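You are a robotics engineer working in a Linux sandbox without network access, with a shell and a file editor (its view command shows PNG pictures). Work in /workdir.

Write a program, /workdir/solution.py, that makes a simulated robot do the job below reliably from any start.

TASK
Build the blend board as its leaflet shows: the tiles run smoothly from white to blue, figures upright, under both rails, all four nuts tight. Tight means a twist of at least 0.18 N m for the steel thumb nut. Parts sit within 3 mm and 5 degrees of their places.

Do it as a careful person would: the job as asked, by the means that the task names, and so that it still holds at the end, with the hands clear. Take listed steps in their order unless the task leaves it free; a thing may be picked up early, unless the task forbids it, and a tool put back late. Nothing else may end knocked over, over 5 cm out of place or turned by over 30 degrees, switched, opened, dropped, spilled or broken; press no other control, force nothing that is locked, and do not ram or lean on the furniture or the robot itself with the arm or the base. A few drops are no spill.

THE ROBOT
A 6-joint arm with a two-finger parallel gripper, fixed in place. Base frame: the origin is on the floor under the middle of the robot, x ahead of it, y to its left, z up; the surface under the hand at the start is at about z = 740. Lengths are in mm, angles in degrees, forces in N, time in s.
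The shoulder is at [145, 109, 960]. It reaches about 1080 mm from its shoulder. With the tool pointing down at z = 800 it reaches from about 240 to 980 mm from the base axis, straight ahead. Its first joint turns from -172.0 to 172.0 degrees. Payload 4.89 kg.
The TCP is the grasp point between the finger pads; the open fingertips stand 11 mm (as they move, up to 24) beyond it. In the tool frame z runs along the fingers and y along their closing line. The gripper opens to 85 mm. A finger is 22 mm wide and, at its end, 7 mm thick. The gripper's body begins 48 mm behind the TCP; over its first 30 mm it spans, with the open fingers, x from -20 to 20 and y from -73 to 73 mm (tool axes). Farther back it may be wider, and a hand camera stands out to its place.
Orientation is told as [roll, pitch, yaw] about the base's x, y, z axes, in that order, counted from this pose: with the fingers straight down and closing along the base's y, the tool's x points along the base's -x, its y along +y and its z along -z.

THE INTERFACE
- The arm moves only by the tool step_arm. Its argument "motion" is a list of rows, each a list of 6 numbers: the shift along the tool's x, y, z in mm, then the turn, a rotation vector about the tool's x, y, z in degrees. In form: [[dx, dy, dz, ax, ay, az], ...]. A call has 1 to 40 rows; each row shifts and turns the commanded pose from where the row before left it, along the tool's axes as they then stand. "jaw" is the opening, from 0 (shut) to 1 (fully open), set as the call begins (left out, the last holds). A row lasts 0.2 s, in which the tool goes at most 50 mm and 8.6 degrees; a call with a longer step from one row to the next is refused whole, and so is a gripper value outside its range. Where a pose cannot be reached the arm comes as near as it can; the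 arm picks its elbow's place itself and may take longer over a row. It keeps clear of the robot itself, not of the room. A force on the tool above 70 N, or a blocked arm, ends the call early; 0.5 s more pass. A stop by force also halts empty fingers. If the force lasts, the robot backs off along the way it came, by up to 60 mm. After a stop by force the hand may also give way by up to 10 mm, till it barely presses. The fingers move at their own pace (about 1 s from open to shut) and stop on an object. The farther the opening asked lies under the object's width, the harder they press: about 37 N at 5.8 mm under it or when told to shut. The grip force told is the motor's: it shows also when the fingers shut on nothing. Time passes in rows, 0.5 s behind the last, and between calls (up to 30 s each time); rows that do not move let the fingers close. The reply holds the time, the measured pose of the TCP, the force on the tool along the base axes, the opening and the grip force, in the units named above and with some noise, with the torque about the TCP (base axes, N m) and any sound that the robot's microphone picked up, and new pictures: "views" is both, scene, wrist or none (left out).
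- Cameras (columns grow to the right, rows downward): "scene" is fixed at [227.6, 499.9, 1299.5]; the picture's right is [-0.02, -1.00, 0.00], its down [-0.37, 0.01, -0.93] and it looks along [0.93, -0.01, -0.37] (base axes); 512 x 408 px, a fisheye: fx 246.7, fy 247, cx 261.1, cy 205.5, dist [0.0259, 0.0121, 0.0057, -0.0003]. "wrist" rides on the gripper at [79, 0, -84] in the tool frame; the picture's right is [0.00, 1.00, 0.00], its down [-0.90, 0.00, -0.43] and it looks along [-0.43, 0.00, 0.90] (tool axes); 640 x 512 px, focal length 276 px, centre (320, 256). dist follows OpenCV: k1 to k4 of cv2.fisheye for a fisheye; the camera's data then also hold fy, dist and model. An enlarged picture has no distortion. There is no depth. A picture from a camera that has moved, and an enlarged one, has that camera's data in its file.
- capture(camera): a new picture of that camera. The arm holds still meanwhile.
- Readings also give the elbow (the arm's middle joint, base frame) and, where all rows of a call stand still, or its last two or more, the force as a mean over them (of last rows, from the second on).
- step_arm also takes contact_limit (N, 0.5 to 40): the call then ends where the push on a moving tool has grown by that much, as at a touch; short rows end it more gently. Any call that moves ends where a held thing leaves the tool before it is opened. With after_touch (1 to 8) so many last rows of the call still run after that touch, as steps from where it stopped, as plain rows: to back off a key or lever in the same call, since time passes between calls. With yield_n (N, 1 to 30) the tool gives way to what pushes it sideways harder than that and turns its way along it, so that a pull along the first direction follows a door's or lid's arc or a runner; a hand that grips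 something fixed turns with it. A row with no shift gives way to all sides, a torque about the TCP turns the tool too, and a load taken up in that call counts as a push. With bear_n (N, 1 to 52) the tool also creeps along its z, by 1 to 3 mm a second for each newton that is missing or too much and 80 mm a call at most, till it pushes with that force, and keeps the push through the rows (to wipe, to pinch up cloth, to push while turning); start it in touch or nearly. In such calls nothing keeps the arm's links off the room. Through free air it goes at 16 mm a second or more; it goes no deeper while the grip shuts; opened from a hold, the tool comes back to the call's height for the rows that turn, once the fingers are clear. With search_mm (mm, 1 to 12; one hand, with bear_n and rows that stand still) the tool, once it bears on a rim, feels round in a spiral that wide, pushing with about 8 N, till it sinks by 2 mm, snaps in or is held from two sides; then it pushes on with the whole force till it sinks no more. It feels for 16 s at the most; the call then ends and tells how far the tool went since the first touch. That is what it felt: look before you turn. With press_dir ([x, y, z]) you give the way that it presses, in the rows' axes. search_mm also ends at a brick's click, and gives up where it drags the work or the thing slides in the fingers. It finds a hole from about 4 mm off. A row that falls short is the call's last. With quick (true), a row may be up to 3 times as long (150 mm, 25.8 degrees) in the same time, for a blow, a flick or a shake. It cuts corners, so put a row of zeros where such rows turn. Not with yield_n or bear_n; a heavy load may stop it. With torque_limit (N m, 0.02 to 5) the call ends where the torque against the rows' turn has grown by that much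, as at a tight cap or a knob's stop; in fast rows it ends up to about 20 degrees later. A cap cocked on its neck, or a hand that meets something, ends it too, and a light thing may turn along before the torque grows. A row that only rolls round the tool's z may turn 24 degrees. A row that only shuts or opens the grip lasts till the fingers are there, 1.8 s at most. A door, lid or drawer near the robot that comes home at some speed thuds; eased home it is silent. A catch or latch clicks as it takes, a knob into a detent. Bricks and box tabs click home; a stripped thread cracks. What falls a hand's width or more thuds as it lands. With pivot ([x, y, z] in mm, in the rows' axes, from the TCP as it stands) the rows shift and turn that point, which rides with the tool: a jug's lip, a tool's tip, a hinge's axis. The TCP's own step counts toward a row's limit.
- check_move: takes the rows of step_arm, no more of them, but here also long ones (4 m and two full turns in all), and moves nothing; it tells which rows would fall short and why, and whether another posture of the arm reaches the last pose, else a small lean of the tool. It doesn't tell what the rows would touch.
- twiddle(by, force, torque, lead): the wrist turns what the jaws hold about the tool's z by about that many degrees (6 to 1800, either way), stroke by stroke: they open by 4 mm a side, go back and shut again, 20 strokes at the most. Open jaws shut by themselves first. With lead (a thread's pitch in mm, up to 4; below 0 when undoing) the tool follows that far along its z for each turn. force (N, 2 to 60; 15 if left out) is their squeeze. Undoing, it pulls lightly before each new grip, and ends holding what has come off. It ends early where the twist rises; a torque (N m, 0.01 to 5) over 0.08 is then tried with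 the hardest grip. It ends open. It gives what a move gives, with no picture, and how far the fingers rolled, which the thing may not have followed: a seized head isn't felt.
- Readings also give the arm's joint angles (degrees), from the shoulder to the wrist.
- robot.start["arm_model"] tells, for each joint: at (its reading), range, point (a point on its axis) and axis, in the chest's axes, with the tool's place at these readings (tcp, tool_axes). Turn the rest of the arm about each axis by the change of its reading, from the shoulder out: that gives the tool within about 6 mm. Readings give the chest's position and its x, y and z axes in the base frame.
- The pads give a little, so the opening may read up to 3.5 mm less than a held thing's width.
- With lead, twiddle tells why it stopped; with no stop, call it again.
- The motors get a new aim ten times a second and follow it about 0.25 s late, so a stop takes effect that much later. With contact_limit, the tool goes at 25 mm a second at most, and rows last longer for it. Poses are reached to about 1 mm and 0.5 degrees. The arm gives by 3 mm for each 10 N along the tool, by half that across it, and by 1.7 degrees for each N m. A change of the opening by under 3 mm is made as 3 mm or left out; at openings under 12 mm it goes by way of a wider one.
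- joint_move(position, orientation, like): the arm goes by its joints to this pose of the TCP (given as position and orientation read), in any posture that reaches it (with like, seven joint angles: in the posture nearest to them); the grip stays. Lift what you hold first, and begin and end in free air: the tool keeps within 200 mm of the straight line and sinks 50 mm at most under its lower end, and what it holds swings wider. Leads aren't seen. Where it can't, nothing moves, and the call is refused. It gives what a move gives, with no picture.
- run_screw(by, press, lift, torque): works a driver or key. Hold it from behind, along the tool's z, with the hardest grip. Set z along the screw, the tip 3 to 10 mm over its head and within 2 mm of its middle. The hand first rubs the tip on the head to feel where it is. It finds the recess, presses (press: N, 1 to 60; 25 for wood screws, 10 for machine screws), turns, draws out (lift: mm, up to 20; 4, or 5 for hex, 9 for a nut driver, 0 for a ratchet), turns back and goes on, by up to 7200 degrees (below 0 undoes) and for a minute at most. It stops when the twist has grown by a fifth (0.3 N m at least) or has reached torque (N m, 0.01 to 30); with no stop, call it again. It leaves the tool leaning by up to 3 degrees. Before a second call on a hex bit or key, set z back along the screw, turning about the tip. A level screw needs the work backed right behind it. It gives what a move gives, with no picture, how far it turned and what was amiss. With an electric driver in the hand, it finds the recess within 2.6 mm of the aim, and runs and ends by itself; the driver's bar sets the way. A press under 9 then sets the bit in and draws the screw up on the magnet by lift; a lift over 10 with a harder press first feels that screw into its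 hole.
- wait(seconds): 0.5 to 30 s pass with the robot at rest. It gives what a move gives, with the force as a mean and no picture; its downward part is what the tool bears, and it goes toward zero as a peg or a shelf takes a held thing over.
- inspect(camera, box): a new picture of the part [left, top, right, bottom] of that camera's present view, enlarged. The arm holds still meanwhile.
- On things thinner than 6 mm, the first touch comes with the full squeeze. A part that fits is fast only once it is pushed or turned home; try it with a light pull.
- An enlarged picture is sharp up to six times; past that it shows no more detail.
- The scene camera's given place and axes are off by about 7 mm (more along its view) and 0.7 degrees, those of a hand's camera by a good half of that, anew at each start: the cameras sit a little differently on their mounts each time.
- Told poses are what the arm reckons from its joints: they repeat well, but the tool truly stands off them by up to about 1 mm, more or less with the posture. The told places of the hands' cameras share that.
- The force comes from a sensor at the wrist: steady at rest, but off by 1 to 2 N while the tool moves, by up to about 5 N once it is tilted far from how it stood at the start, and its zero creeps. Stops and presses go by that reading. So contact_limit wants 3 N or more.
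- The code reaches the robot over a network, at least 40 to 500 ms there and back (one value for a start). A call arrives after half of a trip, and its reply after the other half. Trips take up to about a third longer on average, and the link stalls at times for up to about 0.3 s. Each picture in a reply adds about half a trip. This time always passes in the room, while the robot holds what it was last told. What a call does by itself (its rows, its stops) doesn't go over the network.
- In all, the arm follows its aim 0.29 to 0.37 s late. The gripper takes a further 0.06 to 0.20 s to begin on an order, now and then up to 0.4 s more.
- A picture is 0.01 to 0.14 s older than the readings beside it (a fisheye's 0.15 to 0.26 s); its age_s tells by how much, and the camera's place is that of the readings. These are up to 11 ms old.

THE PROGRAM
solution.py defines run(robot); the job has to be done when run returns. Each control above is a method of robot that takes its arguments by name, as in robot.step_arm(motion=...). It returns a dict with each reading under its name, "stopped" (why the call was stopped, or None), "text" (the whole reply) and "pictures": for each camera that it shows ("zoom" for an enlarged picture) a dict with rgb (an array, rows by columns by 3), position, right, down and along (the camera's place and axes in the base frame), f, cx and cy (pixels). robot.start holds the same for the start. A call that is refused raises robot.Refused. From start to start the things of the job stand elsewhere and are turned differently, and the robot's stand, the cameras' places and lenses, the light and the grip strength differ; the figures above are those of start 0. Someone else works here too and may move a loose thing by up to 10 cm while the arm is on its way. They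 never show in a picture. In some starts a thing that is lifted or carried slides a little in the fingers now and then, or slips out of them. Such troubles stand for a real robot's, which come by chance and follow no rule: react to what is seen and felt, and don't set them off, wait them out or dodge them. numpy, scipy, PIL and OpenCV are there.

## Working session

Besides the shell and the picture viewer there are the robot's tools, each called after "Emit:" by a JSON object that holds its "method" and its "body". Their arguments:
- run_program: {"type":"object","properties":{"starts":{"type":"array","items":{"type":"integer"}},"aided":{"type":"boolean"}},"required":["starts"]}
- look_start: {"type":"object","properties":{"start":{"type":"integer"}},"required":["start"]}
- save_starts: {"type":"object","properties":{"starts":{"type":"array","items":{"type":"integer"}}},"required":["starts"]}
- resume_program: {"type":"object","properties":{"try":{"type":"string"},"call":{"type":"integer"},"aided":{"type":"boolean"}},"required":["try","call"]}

Start 0 reads:
t: 0.0
position: [483.2, -160.9, 1025.7]
orientation: [0.0, 0.0, -0.1]
force: [0.0, 0.0, 0.0]
wrist_torque: [0.0, 0.0, 0.0]
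grip_width: 85.1
grip_force: 0.1
joint angles: [-38.0, -5.7, 0.0, 112.8, 107.1, 90.0, -38.0]
elbow: [30.9, 32.0, 1382.9]
chest position: [-0.1, -0.0, 960.2]
chest axes: [[1.0, -0.0002, 0.0], [0.0002, 1.0, 0.0], [0.0, 0.0, 1.0]]
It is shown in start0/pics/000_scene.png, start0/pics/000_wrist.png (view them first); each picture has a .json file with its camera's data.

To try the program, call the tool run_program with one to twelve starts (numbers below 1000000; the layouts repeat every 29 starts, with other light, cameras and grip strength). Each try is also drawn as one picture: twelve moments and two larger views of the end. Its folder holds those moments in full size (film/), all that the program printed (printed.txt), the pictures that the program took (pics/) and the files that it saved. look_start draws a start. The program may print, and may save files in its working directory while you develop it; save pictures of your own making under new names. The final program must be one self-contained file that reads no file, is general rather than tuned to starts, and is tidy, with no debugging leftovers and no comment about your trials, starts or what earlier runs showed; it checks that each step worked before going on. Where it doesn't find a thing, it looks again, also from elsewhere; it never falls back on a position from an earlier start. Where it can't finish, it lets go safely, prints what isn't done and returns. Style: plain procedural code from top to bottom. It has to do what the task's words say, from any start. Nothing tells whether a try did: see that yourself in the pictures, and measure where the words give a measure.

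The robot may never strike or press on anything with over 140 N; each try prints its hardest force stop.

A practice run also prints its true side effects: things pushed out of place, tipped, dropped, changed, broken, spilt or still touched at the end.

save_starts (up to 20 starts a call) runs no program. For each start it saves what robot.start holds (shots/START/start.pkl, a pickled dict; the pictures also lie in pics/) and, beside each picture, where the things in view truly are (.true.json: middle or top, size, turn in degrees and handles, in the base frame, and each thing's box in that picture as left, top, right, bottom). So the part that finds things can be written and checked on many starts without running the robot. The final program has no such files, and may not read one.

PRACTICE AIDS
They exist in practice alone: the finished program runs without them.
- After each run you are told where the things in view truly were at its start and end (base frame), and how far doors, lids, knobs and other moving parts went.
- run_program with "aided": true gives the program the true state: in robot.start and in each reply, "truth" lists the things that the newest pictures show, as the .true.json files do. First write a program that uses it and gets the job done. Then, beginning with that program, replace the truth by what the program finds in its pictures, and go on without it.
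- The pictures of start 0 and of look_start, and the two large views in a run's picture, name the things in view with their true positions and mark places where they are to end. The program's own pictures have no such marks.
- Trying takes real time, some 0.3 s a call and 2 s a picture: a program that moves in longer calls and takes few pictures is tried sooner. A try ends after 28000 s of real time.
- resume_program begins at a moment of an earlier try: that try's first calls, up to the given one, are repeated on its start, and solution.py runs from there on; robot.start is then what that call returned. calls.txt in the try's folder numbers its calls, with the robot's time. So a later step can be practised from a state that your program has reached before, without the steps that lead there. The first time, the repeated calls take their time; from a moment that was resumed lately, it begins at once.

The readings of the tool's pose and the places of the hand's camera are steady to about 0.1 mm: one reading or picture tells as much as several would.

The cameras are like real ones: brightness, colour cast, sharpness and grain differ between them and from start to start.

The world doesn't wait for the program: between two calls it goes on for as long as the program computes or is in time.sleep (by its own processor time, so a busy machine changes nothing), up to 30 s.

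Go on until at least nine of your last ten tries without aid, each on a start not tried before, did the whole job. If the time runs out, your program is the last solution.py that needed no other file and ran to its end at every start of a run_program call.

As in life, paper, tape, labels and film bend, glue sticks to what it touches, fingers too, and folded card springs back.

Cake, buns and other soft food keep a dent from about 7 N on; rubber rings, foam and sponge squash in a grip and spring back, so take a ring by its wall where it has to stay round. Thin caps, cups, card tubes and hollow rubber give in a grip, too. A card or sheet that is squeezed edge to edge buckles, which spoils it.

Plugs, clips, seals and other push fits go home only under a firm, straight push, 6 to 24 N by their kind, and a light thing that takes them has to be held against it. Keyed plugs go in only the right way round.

```bash
cd /workdir; ls -laR . | head -50; cat start0/pics/*.json; nproc; free -g; python3 -c "import cv2, numpy, scipy; print(cv2.__version__, numpy.__version__, scipy.__version__)"
```

```text
.:
total 16
drwxr-xr-x  4 agent agent 4096 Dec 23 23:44 .
drwxr-xr-x 22 root  root  4096 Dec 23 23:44 ..
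drwxr-xr-x  2 agent agent 4096 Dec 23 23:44 pics
drwxr-xr-x  3 agent agent 4096 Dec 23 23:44 start0

./pics:
total 8
drwxr-xr-x 2 agent agent 4096 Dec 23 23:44 .
drwxr-xr-x 4 agent agent 4096 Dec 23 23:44 ..

./start0:
total 12
drwxr-xr-x 3 agent agent 4096 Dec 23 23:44 .
drwxr-xr-x 4 agent agent 4096 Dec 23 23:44 ..
drwxr-xr-x 2 agent agent 4096 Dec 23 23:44 pics

./start0/pics:
total 712
drwxr-xr-x 2 agent agent   4096 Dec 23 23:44 .
drwxr-xr-x 3 agent agent   4096 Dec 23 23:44 ..
-rw-r--r-- 1 agent agent    271 Jan  1  1970 000_scene.json
-rw-r--r-- 1 agent agent 313493 Jan  1  1970 000_scene.png
-rw-r--r-- 1 agent agent    191 Jan  1  1970 000_wrist.json
-rw-r--r-- 1 agent agent 394187 Jan  1  1970 000_wrist.png
{"position": [227.6, 499.9, 1299.5], "right": [-0.0153, -0.9999, 0.0], "down": [-0.3676, 0.0056, -0.93], "along": [0.9298, -0.0142, -0.3677], "f": 246.7, "cx": 261.1, "cy": 205.5, "fy": 247.0, "dist": [0.0259, 0.0121, 0.0057, -0.0003], "model": "fisheye", "age_s": 0.231}{"position": [403.2, -160.3, 1109.3], "right": [0.0008, 1.0, 0.0008], "down": [0.9024, -0.001, 0.431], "along": [0.431, 0.0004, -0.9024], "f": 276.1, "cx": 320.0, "cy": 256.0, "age_s": 0.036}2
               total        used        free      shared  buff/cache   available
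Mem:               3           0           3           0           0           3
Swap:              0           0           0
4.12.0 2.3.5 1.16.1
```

View /workdir/start0/pics/000_scene.png

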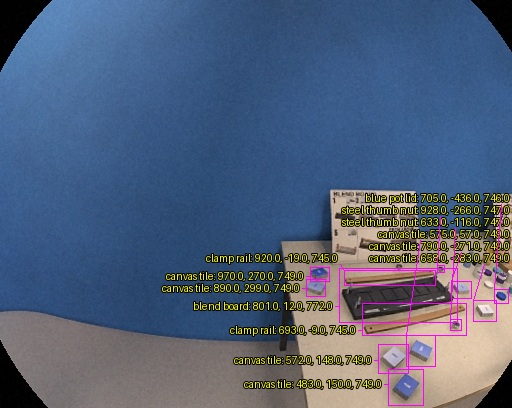

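View /workdir/start0/pics/000_wrist.png

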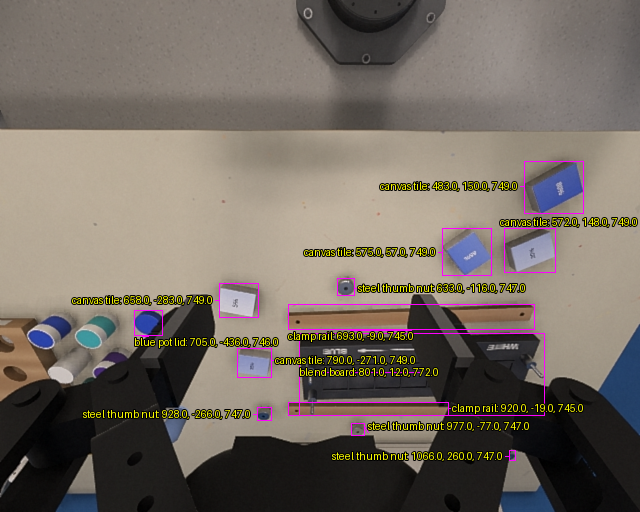

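Emit:
{"method": "save_starts", "body": {"starts": [0,1,2,3,4,5,6,7,8,9,10,11,12,13,14,15]}}

```text
shots/0: start.pkl, pics/000_scene.true.json, pics/000_wrist.true.json
shots/1: start.pkl, pics/000_scene.true.json, pics/000_wrist.true.json
shots/2: start.pkl, pics/000_scene.true.json, pics/000_wrist.true.json
shots/3: start.pkl, pics/000_scene.true.json, pics/000_wrist.true.json
shots/4: start.pkl, pics/000_scene.true.json, pics/000_wrist.true.json
shots/5: start.pkl, pics/000_scene.true.json, pics/000_wrist.true.json
shots/6: start.pkl, pics/000_scene.true.json, pics/000_wrist.true.json
shots/7: start.pkl, pics/000_scene.true.json, pics/000_wrist.true.json
shots/8: start.pkl, pics/000_scene.true.json, pics/000_wrist.true.json
shots/9: start.pkl, pics/000_scene.true.json, pics/000_wrist.true.json
shots/10: start.pkl, pics/000_scene.true.json, pics/000_wrist.true.json
shots/11: start.pkl, pics/000_scene.true.json, pics/000_wrist.true.json
shots/12: start.pkl, pics/000_scene.true.json, pics/000_wrist.true.json
shots/13: start.pkl, pics/000_scene.true.json, pics/000_wrist.true.json
shots/14: start.pkl, pics/000_scene.true.json, pics/000_wrist.true.json
shots/15: start.pkl, pics/000_scene.true.json, pics/000_wrist.true.json
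```

```bash
cd /workdir; ls shots/0/pics; cat shots/0/pics/000_wrist.true.json; echo; cat shots/0/pics/000_scene.true.json; python3 -c "
import pickle
d=pickle.load(open('shots/0/start.pkl','rb'))
for k,v in d.items():
    if k!='pictures': print(k,v)
print({k:list(v) for k,v in d['pictures'].items()})
"
```

```text
000_scene.json
000_scene.png
000_scene.true.json
000_wrist.json
000_wrist.png
000_wrist.true.json
{"time_s": 0.0, "things": [{"name": "blend board", "centre": [801.0, 12.0, 772.0], "size": [400.0, 130.0, 64.0], "yaw": -88.0, "tilt": 0, "foot_top_z": [740.0, 804.0], "box": [299, 333, 544, 415]}, {"name": "canvas tile", "centre": [658.0, -283.0, 749.0], "size": [44.0, 54.0, 18.0], "yaw": 167.0, "tilt": 0, "foot_top_z": [740.0, 758.0], "box": [219, 283, 258, 317]}, {"name": "canvas tile", "centre": [572.0, 148.0, 749.0], "size": [44.0, 54.0, 18.0], "yaw": -152.0, "tilt": 0, "foot_top_z": [740.0, 758.0], "box": [504, 228, 555, 272]}, {"name": "canvas tile", "centre": [790.0, -271.0, 749.0], "size": [44.0, 54.0, 18.0], "yaw": 169.0, "tilt": 0, "foot_top_z": [740.0, 758.0], "box": [237, 348, 271, 377]}, {"name": "canvas tile", "centre": [890.0, 299.0, 749.0], "size": [44.0, 54.0, 18.0], "yaw": -36.0, "tilt": 0, "foot_top_z": [740.0, 758.0]}, {"name": "canvas tile", "centre": [575.0, 57.0, 749.0], "size": [44.0, 54.0, 18.0], "yaw": -49.0, "tilt": 0, "foot_top_z": [740.0, 758.0], "box": [442, 228, 491, 275]}, {"name": "canvas tile", "centre": [483.0, 150.0, 749.0], "size": [44.0, 54.0, 18.0], "yaw": 33.0, "tilt": 0, "foot_top_z": [740.0, 758.0], "box": [524, 161, 583, 213]}, {"name": "canvas tile", "centre": [970.0, 270.0, 749.0], "size": [44.0, 54.0, 18.0], "yaw": 21.0, "tilt": 0, "foot_top_z": [740.0, 758.0]}, {"name": "clamp rail", "centre": [920.0, -19.0, 745.0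], "size": [396.0, 26.0, 10.0], "yaw": -90.0, "tilt": 0, "foot_top_z": [740.0, 750.0], "box": [288, 402, 448, 415]}, {"name": "clamp rail", "centre": [693.0, -9.0, 745.0], "size": [396.0, 26.0, 10.0], "yaw": -88.0, "tilt": 0, "foot_top_z": [740.0, 750.0], "box": [288, 304, 534, 329]}, {"name": "steel thumb nut", "centre": [1066.0, 260.0, 747.0], "size": [26.0, 26.0, 15.0], "yaw": 12.0, "tilt": 0, "foot_top_z": [740.0, 755.0], "box": [509, 450, 515, 460]}, {"name": "steel thumb nut", "centre": [633.0, -116.0, 747.0], "size": [26.0, 26.0, 15.0], "yaw": 140.0, "tilt": 0, "foot_top_z": [740.0, 755.0], "box": [337, 278, 354, 295]}, {"name": "steel thumb nut", "centre": [977.0, -77.0, 747.0], "size": [26.0, 26.0, 15.0], "yaw": -132.0, "tilt": 0, "foot_top_z": [740.0, 755.0], "box": [351, 423, 364, 435]}, {"name": "steel thumb nut", "centre": [928.0, -266.0, 747.0], "size": [26.0, 26.0, 15.0], "yaw": -95.0, "tilt": 0, "foot_top_z": [740.0, 755.0], "box": [257, 407, 271, 420]}, {"name": "blue pot lid", "centre": [705.0, -436.0, 746.0], "size": [43.0, 43.0, 12.0], "yaw": -90.0, "tilt": 0, "foot_top_z": [740.0, 752.0], "box": [134, 310, 162, 335]}]}
{"time_s": 0.0, "things": [{"name": "blend board", "centre": [801.0, 12.0, 772.0], "size": [400.0, 130.0, 64.0], "yaw": -88.0, "tilt": 0, "foot_top_z": [740.0, 804.0], "box": [339, 268, 457, 322]}, {"name": "canvas tile", "centre": [658.0, -283.0, 749.0], "size": [44.0, 54.0, 18.0], "yaw": 167.0, "tilt": 0, "foot_top_z": [740.0, 758.0], "box": [473, 300, 496, 321]}, {"name": "canvas tile", "centre": [572.0, 148.0, 749.0], "size": [44.0, 54.0, 18.0], "yaw": -152.0, "tilt": 0, "foot_top_z": [740.0, 758.0], "box": [378, 344, 408, 373]}, {"name": "canvas tile", "centre": [790.0, -271.0, 749.0], "size": [44.0, 54.0, 18.0], "yaw": 169.0, "tilt":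 0, "foot_top_z": [740.0, 758.0], "box": [451, 281, 471, 298]}, {"name": "canvas tile", "centre": [890.0, 299.0, 749.0], "size": [44.0, 54.0, 18.0], "yaw": -36.0, "tilt": 0, "foot_top_z": [740.0, 758.0], "box": [306, 279, 325, 296]}, {"name": "canvas tile", "centre": [575.0, 57.0, 749.0], "size": [44.0, 54.0, 18.0], "yaw": -49.0, "tilt": 0, "foot_top_z": [740.0, 758.0], "box": [406, 335, 435, 366]}, {"name": "canvas tile", "centre": [483.0, 150.0, 749.0], "size": [44.0, 54.0, 18.0], "yaw": 33.0, "tilt": 0, "foot_top_z": [740.0, 758.0], "box": [388, 369, 423, 405]}, {"name": "canvas tile", "centre": [970.0, 270.0, 749.0], "size": [44.0, 54.0, 18.0], "yaw": 21.0, "tilt": 0, "foot_top_z": [740.0, 758.0], "box": [310, 267, 329, 281]}, {"name": "clamp rail", "centre": [920.0, -19.0, 745.0], "size": [396.0, 26.0, 10.0], "yaw": -90.0, "tilt": 0, "foot_top_z": [740.0, 750.0], "box": [344, 270, 435, 285]}, {"name": "clamp rail", "centre": [693.0, -9.0, 745.0], "size": [396.0, 26.0, 10.0], "yaw": -88.0, "tilt": 0, "foot_top_z": [740.0, 750.0], "box": [362, 303, 466, 335]}, {"name": "steel thumb nut", "centre": [1066.0, 260.0, 747.0], "size": [26.0, 26.0, 15.0], "yaw": 12.0, "tilt": 0, "foot_top_z": [740.0, 755.0]}, {"name": "steel thumb nut", "centre": [633.0, -116.0, 747.0], "size": [26.0, 26.0, 15.0], "yaw": 140.0, "tilt": 0, "foot_top_z": [740.0, 755.0], "box": [450, 319, 461, 330]}, {"name": "steel thumb nut", "centre": [977.0, -77.0, 747.0], "size": [26.0, 26.0, 15.0], "yaw": -132.0, "tilt": 0, "foot_top_z": [740.0, 755.0]}, {"name": "steel thumb nut", "centre": [928.0, -266.0, 747.0], "size": [26.0, 26.0, 15.0], "yaw": -95.0, "tilt": 0, "foot_top_z": [740.0, 755.0], "box": [437, 265, 444, 272]}, {"name": "blue pot lid", "centre": [705.0, -436.0, 746.0], "size": [43.0, 43.0,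 12.0], "yaw": -90.0, "tilt": 0, "foot_top_z": [740.0, 752.0], "box": [494, 289, 508, 303]}]}stopped None
text t: 0.0
position: [483.2, -160.9, 1025.7]
orientation: [0.0, 0.0, -0.1]
force: [0.0, 0.0, 0.0]
wrist_torque: [0.0, 0.0, 0.0]
grip_width: 85.1
grip_force: 0.1
joint angles: [-38.0, -5.7, 0.0, 112.8, 107.1, 90.0, -38.0]
elbow: [30.9, 32.0, 1382.9]
chest position: [-0.1, -0.0, 960.2]
chest axes: [[1.0, -0.0002, 0.0], [0.0002, 1.0, 0.0], [0.0, 0.0, 1.0]]
t 0.0
position [483.2, -160.9, 1025.7]
orientation [0.0, 0.0, -0.1]
force [0.0, 0.0, 0.0]
wrist_torque [0.0, 0.0, 0.0]
grip_width 85.1
grip_force 0.1
joint angles [-38.0, -5.7, 0.0, 112.8, 107.1, 90.0, -38.0]
elbow [30.9, 32.0, 1382.9]
chest position [-0.1, -0.0, 960.2]
chest axes [[1.0, -0.0002, 0.0], [0.0002, 1.0, 0.0], [0.0, 0.0, 1.0]]
arm_model {'at': [-38.01, -5.73, 0.0, 112.8, 107.08, 89.99, -37.96], 'range': [[-170.0, 170.0], [-95.0, 112.0], [0.0, 0.0], [2.0, 164.0], [-66.0, 273.0], [-170.0, 170.0], [-175.0, 175.0]], 'point': [[60.0, 0.0, 0.0], [145.0, 108.7, 0.0], [145.0, 108.7, 0.0], [30.9, 31.7, 422.9], [326.1, -199.1, 307.8], [404.3, -99.0, 307.8], [483.2, -160.6, 207.9]], 'axis': [[0.0, 0.0, 1.0], [0.6158, 0.7879, 0.0], [0.0, 0.0, 0.0], [0.6158, 0.7879, 0.0], [-0.6158, -0.7879, 0.0], [-0.7879, 0.6158, -0.0003], [0.0003, -0.0001, -1.0]], 'slides': [False, False, False, False, False, False, False], 'tcp': [483.2, -160.6, 65.8], 'tool_axes': [[-1.0, 0.0008, -0.0003], [0.0008, 1.0, -0.0001], [0.0003, -0.0001, -1.0]]}
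{'scene': ['position', 'right', 'down', 'along', 'f', 'cx', 'cy', 'fy', 'dist', 'model', 'age_s', 'rgb'], 'wrist': ['position', 'right', 'down', 'along', 'f', 'cx', 'cy', 'age_s', 'rgb']}
```

Emit:
{"method": "look_start", "body": {"start": 1}}

```text
t: 0.0
position: [521.0, 206.8, 1065.8]
orientation: [0.0, 0.0, 0.0]
force: [0.0, 0.0, 0.0]
wrist_torque: [0.0, 0.0, 0.0]
grip_width: 85.3
grip_force: 0.1
joint angles: [8.8, 0.4, 0.0, 101.0, 101.3, 90.0, 8.8]
elbow: [61.9, 7.0, 1385.1]
chest position: [-0.0, -0.0, 960.0]
chest axes: [[1.0, -0.0002, 0.0], [0.0002, 1.0, 0.0], [0.0, 0.0, 1.0]]
pictures: runs/002_start1/pics/000_scene.png, runs/002_start1/pics/000_wrist.png
```

View /workdir/runs/002_start1/pics/000_scene.png

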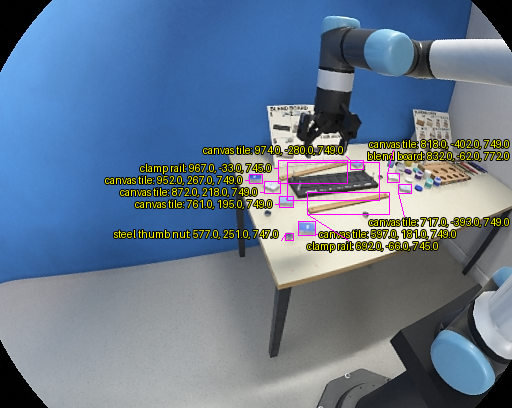

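View /workdir/runs/002_start1/pics/000_wrist.png

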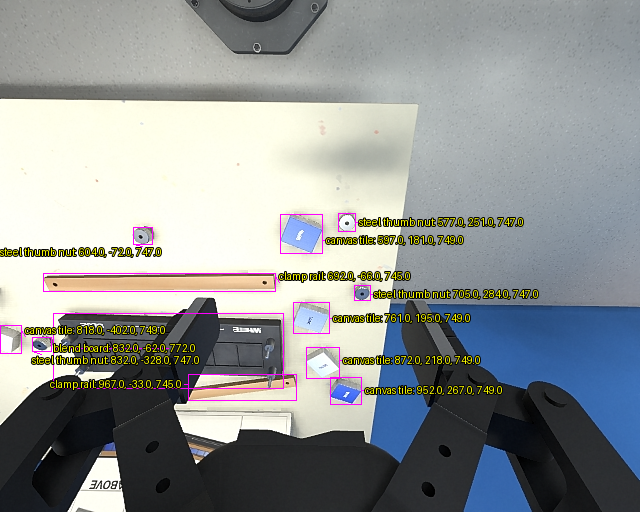

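```bash
cd /workdir; python3 -c "
import json,pickle
for s in range(16):
    d=pickle.load(open(f'shots/{s}/start.pkl','rb'))
    T={}
    for c in ['scene','wrist']:
        for t in json.load(open(f'shots/{s}/pics/000_{c}.true.json'))['things']:
            T[(t['name'],tuple(t['centre']))]=t
    print(s,d['position'],d['orientation'],d['chest position'],d['pictures']['scene']['position'],d['pictures']['scene']['along'],d['pictures']['wrist']['f'])
    for k,t in sorted(T.items()): print('   ',t['name'],t['centre'],t['size'],t['yaw'])
"
python3 -c "
from PIL import Image
W=Image.new('RGB',(512*4,408*4))
for s in range(16):
    W.paste(Image.open(f'/workdir/shots/{s}/pics/000_scene.png'),(512*(s%4),408*(s//4)))
W.save('/tmp/a.png')
W=Image.new('RGB',(640*3,512*3))
for s in range(9):
    W.paste(Image.open(f'/workdir/shots/{s}/pics/000_wrist.png'),(640*(s%3),512*(s//3)))
W.save('/tmp/b.png')
"
```

```text
0 [483.2, -160.9, 1025.7] [0.0, 0.0, -0.1] [-0.1, -0.0, 960.2] [ 227.6  499.9 1299.5] [ 0.9298 -0.0142 -0.3677] 276.1
    blend board [801.0, 12.0, 772.0] [400.0, 130.0, 64.0] -88.0
    blue pot lid [705.0, -436.0, 746.0] [43.0, 43.0, 12.0] -90.0
    canvas tile [483.0, 150.0, 749.0] [44.0, 54.0, 18.0] 33.0
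    canvas tile [572.0, 148.0, 749.0] [44.0, 54.0, 18.0] -152.0
    canvas tile [575.0, 57.0, 749.0] [44.0, 54.0, 18.0] -49.0
    canvas tile [658.0, -283.0, 749.0] [44.0, 54.0, 18.0] 167.0
    canvas tile [790.0, -271.0, 749.0] [44.0, 54.0, 18.0] 169.0
    canvas tile [890.0, 299.0, 749.0] [44.0, 54.0, 18.0] -36.0
    canvas tile [970.0, 270.0, 749.0] [44.0, 54.0, 18.0] 21.0
    clamp rail [693.0, -9.0, 745.0] [396.0, 26.0, 10.0] -88.0
    clamp rail [920.0, -19.0, 745.0] [396.0, 26.0, 10.0] -90.0
    steel thumb nut [633.0, -116.0, 747.0] [26.0, 26.0, 15.0] 140.0
    steel thumb nut [928.0, -266.0, 747.0] [26.0, 26.0, 15.0] -95.0
    steel thumb nut [977.0, -77.0, 747.0] [26.0, 26.0, 15.0] -132.0
    steel thumb nut [1066.0, 260.0, 747.0] [26.0, 26.0, 15.0] 12.0
1 [521.0, 206.8, 1065.8] [0.0, 0.0, 0.0] [-0.0, -0.0, 960.0] [  56.3  498.2 1297.6] [ 0.7666 -0.2127 -0.6058] 276.1
    blend board [832.0, -62.0, 772.0] [400.0, 130.0, 64.0] -91.0
    canvas tile [597.0, 181.0, 749.0] [44.0, 54.0, 18.0] 157.0
    canvas tile [717.0, -393.0, 749.0] [44.0, 54.0, 18.0] 148.0
    canvas tile [761.0, 195.0, 749.0] [44.0, 54.0, 18.0] 160.0
    canvas tile [818.0, -402.0, 749.0] [44.0, 54.0, 18.0] -29.0
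    canvas tile [872.0, 218.0, 749.0] [44.0, 54.0, 18.0] -54.0
    canvas tile [952.0, 267.0, 749.0] [44.0, 54.0, 18.0] -24.0
    canvas tile [974.0, -280.0, 749.0] [44.0, 54.0, 18.0] -163.0
    clamp rail [692.0, -66.0, 745.0] [396.0, 26.0, 10.0] -89.0
    clamp rail [967.0, -33.0, 745.0] [396.0, 26.0, 10.0] -79.0
    steel thumb nut [577.0, 251.0, 747.0] [26.0, 26.0, 15.0] -158.0
    steel thumb nut [604.0, -72.0, 747.0] [26.0, 26.0, 15.0] 14.0
    steel thumb nut [705.0, 284.0, 747.0] [26.0, 26.0, 15.0] -39.0
    steel thumb nut [832.0, -328.0, 747.0] [26.0, 26.0, 15.0] 166.0
2 [557.2, -58.5, 1059.2] [0.0, 0.0, 0.0] [-0.1, -0.2, 960.1] [ 405.1 -493.7 1301.6] [ 0.6202  0.7757 -0.1174] 276.1
    blend board [756.0, -141.0, 772.0] [400.0, 130.0, 64.0] -91.0
    canvas tile [505.0, -231.0, 749.0] [44.0, 54.0, 18.0] -32.0
    canvas tile [598.0, 136.0, 749.0] [44.0, 54.0, 18.0] -22.0
    canvas tile [614.0, -407.0, 749.0] [44.0, 54.0, 18.0] 92.0
    canvas tile [727.0, 157.0, 749.0] [44.0, 54.0, 18.0] -15.0
    canvas tile [781.0, -397.0, 749.0] [44.0, 54.0, 18.0] -180.0
    canvas tile [797.0, 145.0, 749.0] [44.0, 54.0, 18.0] 7.0
    canvas tile [840.0, 232.0, 749.0] [44.0, 54.0, 18.0] -132.0
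    clamp rail [651.0, -126.0, 745.0] [396.0, 26.0, 10.0] -91.0
    clamp rail [855.0, -192.0, 745.0] [396.0, 26.0, 10.0] -90.0
    steel thumb nut [479.0, -304.0, 747.0] [26.0, 26.0, 15.0] -36.0
    steel thumb nut [595.0, -12.0, 747.0] [26.0, 26.0, 15.0] -151.0
    steel thumb nut [603.0, 251.0, 747.0] [26.0, 26.0, 15.0] 143.0
    steel thumb nut [777.0, -469.0, 747.0] [26.0, 26.0, 15.0] -59.0
3 [494.2, -227.3, 1071.8] [-0.1, 0.0, 0.0] [-0.0, 0.0, 960.1] [ 404.1 -643.  1302.9] [0.5048 0.8614 0.0556] 276.1
    blend board [771.0, -53.0, 772.0] [400.0, 130.0, 64.0] -91.0
    blue pot lid [655.0, -436.0, 746.0] [43.0, 43.0, 12.0] -90.0
    canvas tile [549.0, 63.0, 749.0] [44.0, 54.0, 18.0] -83.0
    canvas tile [550.0, -230.0, 749.0] [44.0, 54.0, 18.0] 6.0
    canvas tile [573.0, -384.0, 749.0] [44.0, 54.0, 18.0] -172.0
    canvas tile [737.0, 276.0, 749.0] [44.0, 54.0, 18.0] 82.0
    canvas tile [741.0, -355.0, 749.0] [44.0, 54.0, 18.0] -59.0
    canvas tile [812.0, 350.0, 749.0] [44.0, 54.0, 18.0] 58.0
    canvas tile [840.0, 270.0, 749.0] [44.0, 54.0, 18.0] 69.0
    clamp rail [650.0, 50.0, 745.0] [396.0, 26.0, 10.0] 88.0
    clamp rail [899.0, -28.0, 745.0] [396.0, 26.0, 10.0] 96.0
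    steel thumb nut [507.0, -36.0, 747.0] [26.0, 26.0, 15.0] -98.0
    steel thumb nut [523.0, 187.0, 747.0] [26.0, 26.0, 15.0] -4.0
    steel thumb nut [569.0, -81.0, 747.0] [26.0, 26.0, 15.0] -108.0
    steel thumb nut [830.0, -312.0, 747.0] [26.0, 26.0, 15.0] -70.0
    teal paint pot [655.0, -508.0, 762.0] [38.0, 38.0, 44.0] -90.0
4 [507.6, -290.8, 1085.1] [0.0, 0.0, 0.0] [-0.0, 0.1, 959.9] [ 224.2 -493.  1302.9] [0.5125 0.8576 0.0421] 276.1
    blend board [768.0, -50.0, 772.0] [400.0, 130.0, 64.0] -89.0
    blue pot lid [655.0, -486.0, 746.0] [43.0, 43.0, 12.0] -90.0
    canvas tile [458.0, 79.0, 749.0] [44.0, 54.0, 18.0] -100.0
    canvas tile [574.0, -170.0, 749.0] [44.0, 54.0, 18.0] -16.0
    canvas tile [650.0, -351.0, 749.0] [44.0, 54.0, 18.0] 166.0
    canvas tile [724.0, 274.0, 749.0] [44.0, 54.0, 18.0] 177.0
    canvas tile [759.0, -336.0, 749.0] [44.0, 54.0, 18.0] -102.0
    canvas tile [845.0, 264.0, 749.0] [44.0, 54.0, 18.0] 155.0
    canvas tile [934.0, 89.0, 749.0] [44.0, 54.0, 18.0] -91.0
    clamp rail [653.0, -54.0, 745.0] [396.0, 26.0, 10.0] -95.0
    clamp rail [880.0, -60.0, 745.0] [396.0, 26.0, 10.0] -90.0
    steel thumb nut [562.0, -78.0, 747.0] [26.0, 26.0, 15.0] 32.0
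    steel thumb nut [658.0, 249.0, 747.0] [26.0, 26.0, 15.0] 160.0
    steel thumb nut [930.0, 224.0, 747.0] [26.0, 26.0, 15.0] 5.0
    steel thumb nut [938.0, -177.0, 747.0] [26.0, 26.0, 15.0] 176.0
    teal paint pot [655.0, -558.0, 762.0] [38.0, 38.0, 44.0] -90.0
5 [537.3, 87.5, 1049.6] [0.0, 0.0, -0.1] [0.1, -0.2, 960.0] [ 399.1 -641.9 1301.5] [-0.1049  0.9868 -0.1236] 276.1
    blend board [866.0, -44.0, 772.0] [400.0, 130.0, 64.0] -95.0
    canvas tile [586.0, 79.0, 749.0] [44.0, 54.0, 18.0] 107.0
    canvas tile [600.0, 185.0, 749.0] [44.0, 54.0, 18.0] -73.0
    canvas tile [639.0, -156.0, 749.0] [44.0, 54.0, 18.0] -19.0
    canvas tile [653.0, 280.0, 749.0] [44.0, 54.0, 18.0] -171.0
    canvas tile [673.0, -45.0, 749.0] [44.0, 54.0, 18.0] -52.0
    canvas tile [978.0, 261.0, 749.0] [44.0, 54.0, 18.0] -159.0
    canvas tile [1020.0, -305.0, 749.0] [44.0, 54.0, 18.0] -64.0
    clamp rail [750.0, -85.0, 745.0] [396.0, 26.0, 10.0] -89.0
    clamp rail [996.0, -36.0, 745.0] [396.0, 26.0, 10.0] -89.0
    steel thumb nut [672.0, -365.0, 747.0] [26.0, 26.0, 15.0] -21.0
    steel thumb nut [687.0, 47.0, 747.0] [26.0, 26.0, 15.0] -22.0
    steel thumb nut [776.0, 224.0, 747.0] [26.0, 26.0, 15.0] -148.0
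    steel thumb nut [854.0, -381.0, 747.0] [26.0, 26.0, 15.0] -126.0
6 [420.4, 317.0, 1075.8] [-0.1, 0.0, 0.1] [0.2, 0.1, 960.2] [ 403.9 -646.3 1456.4] [ 0.4724  0.4556 -0.7545] 276.1
    blend board [813.0, -60.0, 772.0] [400.0, 130.0, 64.0] -90.0
    canvas tile [568.0, 59.0, 749.0] [44.0, 54.0, 18.0] 98.0
    canvas tile [685.0, -325.0, 749.0] [44.0, 54.0, 18.0] 114.0
    canvas tile [772.0, 243.0, 749.0] [44.0, 54.0, 18.0] -54.0
    canvas tile [793.0, -395.0, 749.0] [44.0, 54.0, 18.0] 142.0
    canvas tile [855.0, 210.0, 749.0] [44.0, 54.0, 18.0] -108.0
    canvas tile [1023.0, 242.0, 749.0] [44.0, 54.0, 18.0] -39.0
    canvas tile [1038.0, -315.0, 749.0] [44.0, 54.0, 18.0] -150.0
    clamp rail [699.0, 4.0, 745.0] [396.0, 26.0, 10.0] 89.0
    clamp rail [911.0, -35.0, 745.0] [396.0, 26.0, 10.0] -90.0
    steel thumb nut [587.0, -66.0, 747.0] [26.0, 26.0, 15.0] 14.0
    steel thumb nut [643.0, 66.0, 747.0] [26.0, 26.0, 15.0] -145.0
    steel thumb nut [646.0, -210.0, 747.0] [26.0, 26.0, 15.0] 144.0
    steel thumb nut [702.0, 262.0, 747.0] [26.0, 26.0, 15.0] 45.0
7 [515.9, 103.1, 1071.9] [0.0, 0.0, -0.1] [0.1, 0.1, 960.1] [ 404.8 -649.9 1455.9] [ 0.5836  0.0134 -0.812 ] 276.1
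    blend board [818.0, -115.0, 772.0] [400.0, 130.0, 64.0] -95.0
    canvas tile [569.0, 82.0, 749.0] [44.0, 54.0, 18.0] 60.0
    canvas tile [577.0, -169.0, 749.0] [44.0, 54.0, 18.0] 138.0
    canvas tile [625.0, -357.0, 749.0] [44.0, 54.0, 18.0] 88.0
    canvas tile [759.0, 203.0, 749.0] [44.0, 54.0, 18.0] 35.0
    canvas tile [812.0, -412.0, 749.0] [44.0, 54.0, 18.0] 121.0
    canvas tile [862.0, 213.0, 749.0] [44.0, 54.0, 18.0] -93.0
    canvas tile [960.0, 210.0, 749.0] [44.0, 54.0, 18.0] -51.0
    clamp rail [697.0, -205.0, 745.0] [396.0, 26.0, 10.0] -91.0
    clamp rail [940.0, -111.0, 745.0] [396.0, 26.0, 10.0] -93.0
    steel thumb nut [547.0, -273.0, 747.0] [26.0, 26.0, 15.0] -43.0
    steel thumb nut [630.0, 13.0, 747.0] [26.0, 26.0, 15.0] -80.0
    steel thumb nut [894.0, 143.0, 747.0] [26.0, 26.0, 15.0] 63.0
    steel thumb nut [907.0, -358.0, 747.0] [26.0, 26.0, 15.0] 163.0
8 [524.4, 197.2, 1045.4] [0.0, 0.0, 0.0] [0.1, -0.0, 959.9] [ 399.6 -492.  1300.8] [-0.0467  0.9769 -0.2085] 276.1
    blend board [763.0, -14.0, 772.0] [400.0, 130.0, 64.0] -92.0
    canvas tile [565.0, 325.0, 749.0] [44.0, 54.0, 18.0] 134.0
    canvas tile [624.0, -255.0, 749.0] [44.0, 54.0, 18.0] -101.0
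    canvas tile [802.0, -336.0, 749.0] [44.0, 54.0, 18.0] 102.0
    canvas tile [802.0, 273.0, 749.0] [44.0, 54.0, 18.0] -138.0
    canvas tile [896.0, -258.0, 749.0] [44.0, 54.0, 18.0] 108.0
    canvas tile [910.0, 275.0, 749.0] [44.0, 54.0, 18.0] 10.0
    canvas tile [990.0, 331.0, 749.0] [44.0, 54.0, 18.0] 59.0
    clamp rail [536.0, -39.0, 745.0] [396.0, 26.0, 10.0] 93.0
    clamp rail [892.0, -3.0, 745.0] [396.0, 26.0, 10.0] -88.0
    steel thumb nut [537.0, -357.0, 747.0] [26.0, 26.0, 15.0] -138.0
    steel thumb nut [632.0, -131.0, 747.0] [26.0, 26.0, 15.0] 63.0
    steel thumb nut [685.0, 250.0, 747.0] [26.0, 26.0, 15.0] -115.0
    steel thumb nut [726.0, 359.0, 747.0] [26.0, 26.0, 15.0] -101.0
9 [434.3, 357.9, 1014.4] [0.0, 0.1, 0.0] [-0.1, -0.1, 960.1] [  53.3 -495.9 1456.3] [ 0.4102  0.4994 -0.7631] 276.1
    blend board [804.0, -26.0, 772.0] [400.0, 130.0, 64.0] -90.0
    canvas tile [490.0, 168.0, 749.0] [44.0, 54.0, 18.0] 133.0
    canvas tile [701.0, -365.0, 749.0] [44.0, 54.0, 18.0] -1.0
    canvas tile [783.0, 340.0, 749.0] [44.0, 54.0, 18.0] 41.0
    canvas tile [837.0, -338.0, 749.0] [44.0, 54.0, 18.0] 50.0
    canvas tile [837.0, 229.0, 749.0] [44.0, 54.0, 18.0] 91.0
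    canvas tile [930.0, -349.0, 749.0] [44.0, 54.0, 18.0] 98.0
    canvas tile [1026.0, 290.0, 749.0] [44.0, 54.0, 18.0] -16.0
    clamp rail [659.0, 15.0, 745.0] [396.0, 26.0, 10.0] 101.0
    clamp rail [931.0, -48.0, 745.0] [396.0, 26.0, 10.0] 94.0
    steel thumb nut [519.0, 260.0, 747.0] [26.0, 26.0, 15.0] 32.0
    steel thumb nut [773.0, 240.0, 747.0] [26.0, 26.0, 15.0] 51.0
    steel thumb nut [928.0, -283.0, 747.0] [26.0, 26.0, 15.0] -42.0
10 [384.0, 325.9, 991.3] [0.0, 0.0, 0.0] [0.0, 0.1, 960.0] [ 397.4 -647.7 1455.1] [-0.3203  0.2802 -0.9049] 276.1
    blend board [863.0, -60.0, 772.0] [400.0, 130.0, 64.0] -90.0
    canvas tile [606.0, 190.0, 749.0] [44.0, 54.0, 18.0] 116.0
    canvas tile [711.0, 119.0, 749.0] [44.0, 54.0, 18.0] -147.0
    canvas tile [776.0, -312.0, 749.0] [44.0, 54.0, 18.0] 24.0
    canvas tile [780.0, 249.0, 749.0] [44.0, 54.0, 18.0] -60.0
    canvas tile [831.0, -417.0, 749.0] [44.0, 54.0, 18.0] 177.0
    canvas tile [919.0, 208.0, 749.0] [44.0, 54.0, 18.0] -76.0
    canvas tile [923.0, -312.0, 749.0] [44.0, 54.0, 18.0] 119.0
    clamp rail [708.0, -143.0, 745.0] [396.0, 26.0, 10.0] -92.0
    clamp rail [980.0, -60.0, 745.0] [396.0, 26.0, 10.0] -90.0
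    steel thumb nut [634.0, 64.0, 747.0] [26.0, 26.0, 15.0] 30.0
    steel thumb nut [638.0, -281.0, 747.0] [26.0, 26.0, 15.0] 91.0
    steel thumb nut [848.0, 209.0, 747.0] [26.0, 26.0, 15.0] -149.0
    steel thumb nut [1002.0, 199.0, 747.0] [26.0, 26.0, 15.0] -76.0
11 [540.2, 148.7, 1065.5] [0.1, 0.1, 0.0] [-0.1, 0.1, 960.0] [ 218.8  643.2 1298. ] [-0.1472 -0.8261 -0.544 ] 276.1
    blend board [782.0, -241.0, 772.0] [400.0, 130.0, 64.0] -136.0
    canvas tile [569.0, -403.0, 749.0] [44.0, 54.0, 18.0] 77.0
    canvas tile [583.0, -109.0, 749.0] [44.0, 54.0, 18.0] -72.0
    canvas tile [631.0, 40.0, 749.0] [44.0, 54.0, 18.0] 19.0
    canvas tile [665.0, -596.0, 749.0] [44.0, 54.0, 18.0] 47.0
    canvas tile [793.0, 180.0, 749.0] [44.0, 54.0, 18.0] -22.0
    canvas tile [1015.0, -56.0, 749.0] [44.0, 54.0, 18.0] -116.0
    canvas tile [1096.0, -124.0, 749.0] [44.0, 54.0, 18.0] -10.0
    clamp rail [723.0, -139.0, 745.0] [396.0, 26.0, 10.0] -132.0
    clamp rail [883.0, -289.0, 745.0] [396.0, 26.0, 10.0] -136.0
    steel thumb nut [940.0, 44.0, 747.0] [26.0, 26.0, 15.0] 9.0
    steel thumb nut [950.0, 110.0, 747.0] [26.0, 26.0, 15.0] -21.0
12 [553.8, 89.2, 1086.1] [0.0, -0.1, 0.0] [-0.1, 0.1, 959.9] [  56.   501.4 1297.1] [ 0.7322  0.1712 -0.6592] 276.1
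    blend board [860.0, -72.0, 772.0] [400.0, 130.0, 64.0] -94.0
    canvas tile [671.0, -122.0, 749.0] [44.0, 54.0, 18.0] 171.0
    canvas tile [673.0, -278.0, 749.0] [44.0, 54.0, 18.0] -172.0
    canvas tile [686.0, 268.0, 749.0] [44.0, 54.0, 18.0] 111.0
    canvas tile [830.0, 224.0, 749.0] [44.0, 54.0, 18.0] 105.0
    canvas tile [905.0, 270.0, 749.0] [44.0, 54.0, 18.0] -11.0
    canvas tile [912.0, -374.0, 749.0] [44.0, 54.0, 18.0] -48.0
    canvas tile [937.0, 187.0, 749.0] [44.0, 54.0, 18.0] 67.0
    clamp rail [748.0, -69.0, 745.0] [396.0, 26.0, 10.0] -89.0
    clamp rail [981.0, -70.0, 745.0] [396.0, 26.0, 10.0] -89.0
    steel thumb nut [632.0, -20.0, 747.0] [26.0, 26.0, 15.0] 147.0
    steel thumb nut [671.0, 88.0, 747.0] [26.0, 26.0, 15.0] 7.0
    steel thumb nut [759.0, -359.0, 747.0] [26.0, 26.0, 15.0] -13.0
13 [541.2, 146.2, 1058.4] [0.2, 0.0, 0.0] [-0.1, -0.0, 960.2] [  52.2 -644.9 1456.5] [ 0.2782  0.6213 -0.7325] 276.1
    blend board [850.0, -105.0, 772.0] [400.0, 130.0, 64.0] -85.0
    canvas tile [488.0, -294.0, 749.0] [44.0, 54.0, 18.0] 117.0
    canvas tile [556.0, 136.0, 749.0] [44.0, 54.0, 18.0] -175.0
    canvas tile [637.0, 64.0, 749.0] [44.0, 54.0, 18.0] 61.0
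    canvas tile [644.0, -185.0, 749.0] [44.0, 54.0, 18.0] -172.0
    canvas tile [711.0, -379.0, 749.0] [44.0, 54.0, 18.0] -99.0
    canvas tile [847.0, 184.0, 749.0] [44.0, 54.0, 18.0] -59.0
    canvas tile [1012.0, 228.0, 749.0] [44.0, 54.0, 18.0] -108.0
    clamp rail [707.0, -133.0, 745.0] [396.0, 26.0, 10.0] -89.0
    clamp rail [985.0, -120.0, 745.0] [396.0, 26.0, 10.0] 87.0
    steel thumb nut [614.0, -115.0, 747.0] [26.0, 26.0, 15.0] -38.0
    steel thumb nut [698.0, 237.0, 747.0] [26.0, 26.0, 15.0] -54.0
    steel thumb nut [829.0, -432.0, 747.0] [26.0, 26.0, 15.0] -131.0
    steel thumb nut [1017.0, -426.0, 747.0] [26.0, 26.0, 15.0] 130.0
14 [556.2, -70.9, 1087.4] [0.0, 0.0, 0.0] [-0.2, 0.1, 959.9] [ 226.2 -650.9 1297.3] [ 0.7627 -0.1114 -0.6371] 276.1
    blend board [717.0, -305.0, 772.0] [400.0, 130.0, 64.0] -136.0
    canvas tile [531.0, -593.0, 749.0] [44.0, 54.0, 18.0] 24.0
    canvas tile [564.0, -52.0, 749.0] [44.0, 54.0, 18.0] 67.0
    canvas tile [577.0, -163.0, 749.0] [44.0, 54.0, 18.0] 112.0
    canvas tile [641.0, -585.0, 749.0] [44.0, 54.0, 18.0] -29.0
    canvas tile [720.0, -528.0, 749.0] [44.0, 54.0, 18.0] 133.0
    canvas tile [843.0, -59.0, 749.0] [44.0, 54.0, 18.0] 53.0
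    canvas tile [1025.0, -96.0, 749.0] [44.0, 54.0, 18.0] -162.0
    clamp rail [655.0, -210.0, 745.0] [396.0, 26.0, 10.0] -132.0
    clamp rail [792.0, -382.0, 745.0] [396.0, 26.0, 10.0] -135.0
    steel thumb nut [419.0, -419.0, 747.0] [26.0, 26.0, 15.0] -49.0
    steel thumb nut [545.0, -513.0, 747.0] [26.0, 26.0, 15.0] -59.0
    steel thumb nut [700.0, 103.0, 747.0] [26.0, 26.0, 15.0] 137.0
    steel thumb nut [718.0, 38.0, 747.0] [26.0, 26.0, 15.0] 62.0
15 [535.4, 194.4, 995.6] [0.0, 0.0, -0.1] [0.1, -0.0, 960.1] [ 222.8 -643.2 1459. ] [ 0.3446  0.8401 -0.4189] 276.1
    blend board [857.0, -167.0, 772.0] [400.0, 130.0, 64.0] -91.0
    canvas tile [635.0, -129.0, 749.0] [44.0, 54.0, 18.0] -28.0
    canvas tile [639.0, -504.0, 749.0] [44.0, 54.0, 18.0] 6.0
    canvas tile [658.0, 66.0, 749.0] [44.0, 54.0, 18.0] -62.0
    canvas tile [696.0, 182.0, 749.0] [44.0, 54.0, 18.0] -24.0
    canvas tile [747.0, -414.0, 749.0] [44.0, 54.0, 18.0] 88.0
    canvas tile [863.0, -515.0, 749.0] [44.0, 54.0, 18.0] 80.0
    canvas tile [997.0, 192.0, 749.0] [44.0, 54.0, 18.0] 89.0
    clamp rail [750.0, -160.0, 745.0] [396.0, 26.0, 10.0] -90.0
    clamp rail [976.0, -135.0, 745.0] [396.0, 26.0, 10.0] -87.0
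    steel thumb nut [626.0, -235.0, 747.0] [26.0, 26.0, 15.0] -134.0
    steel thumb nut [667.0, -354.0, 747.0] [26.0, 26.0, 15.0] -92.0
    steel thumb nut [699.0, -106.0, 747.0] [26.0, 26.0, 15.0] -165.0
    steel thumb nut [844.0, 97.0, 747.0] [26.0, 26.0, 15.0] 75.0
```

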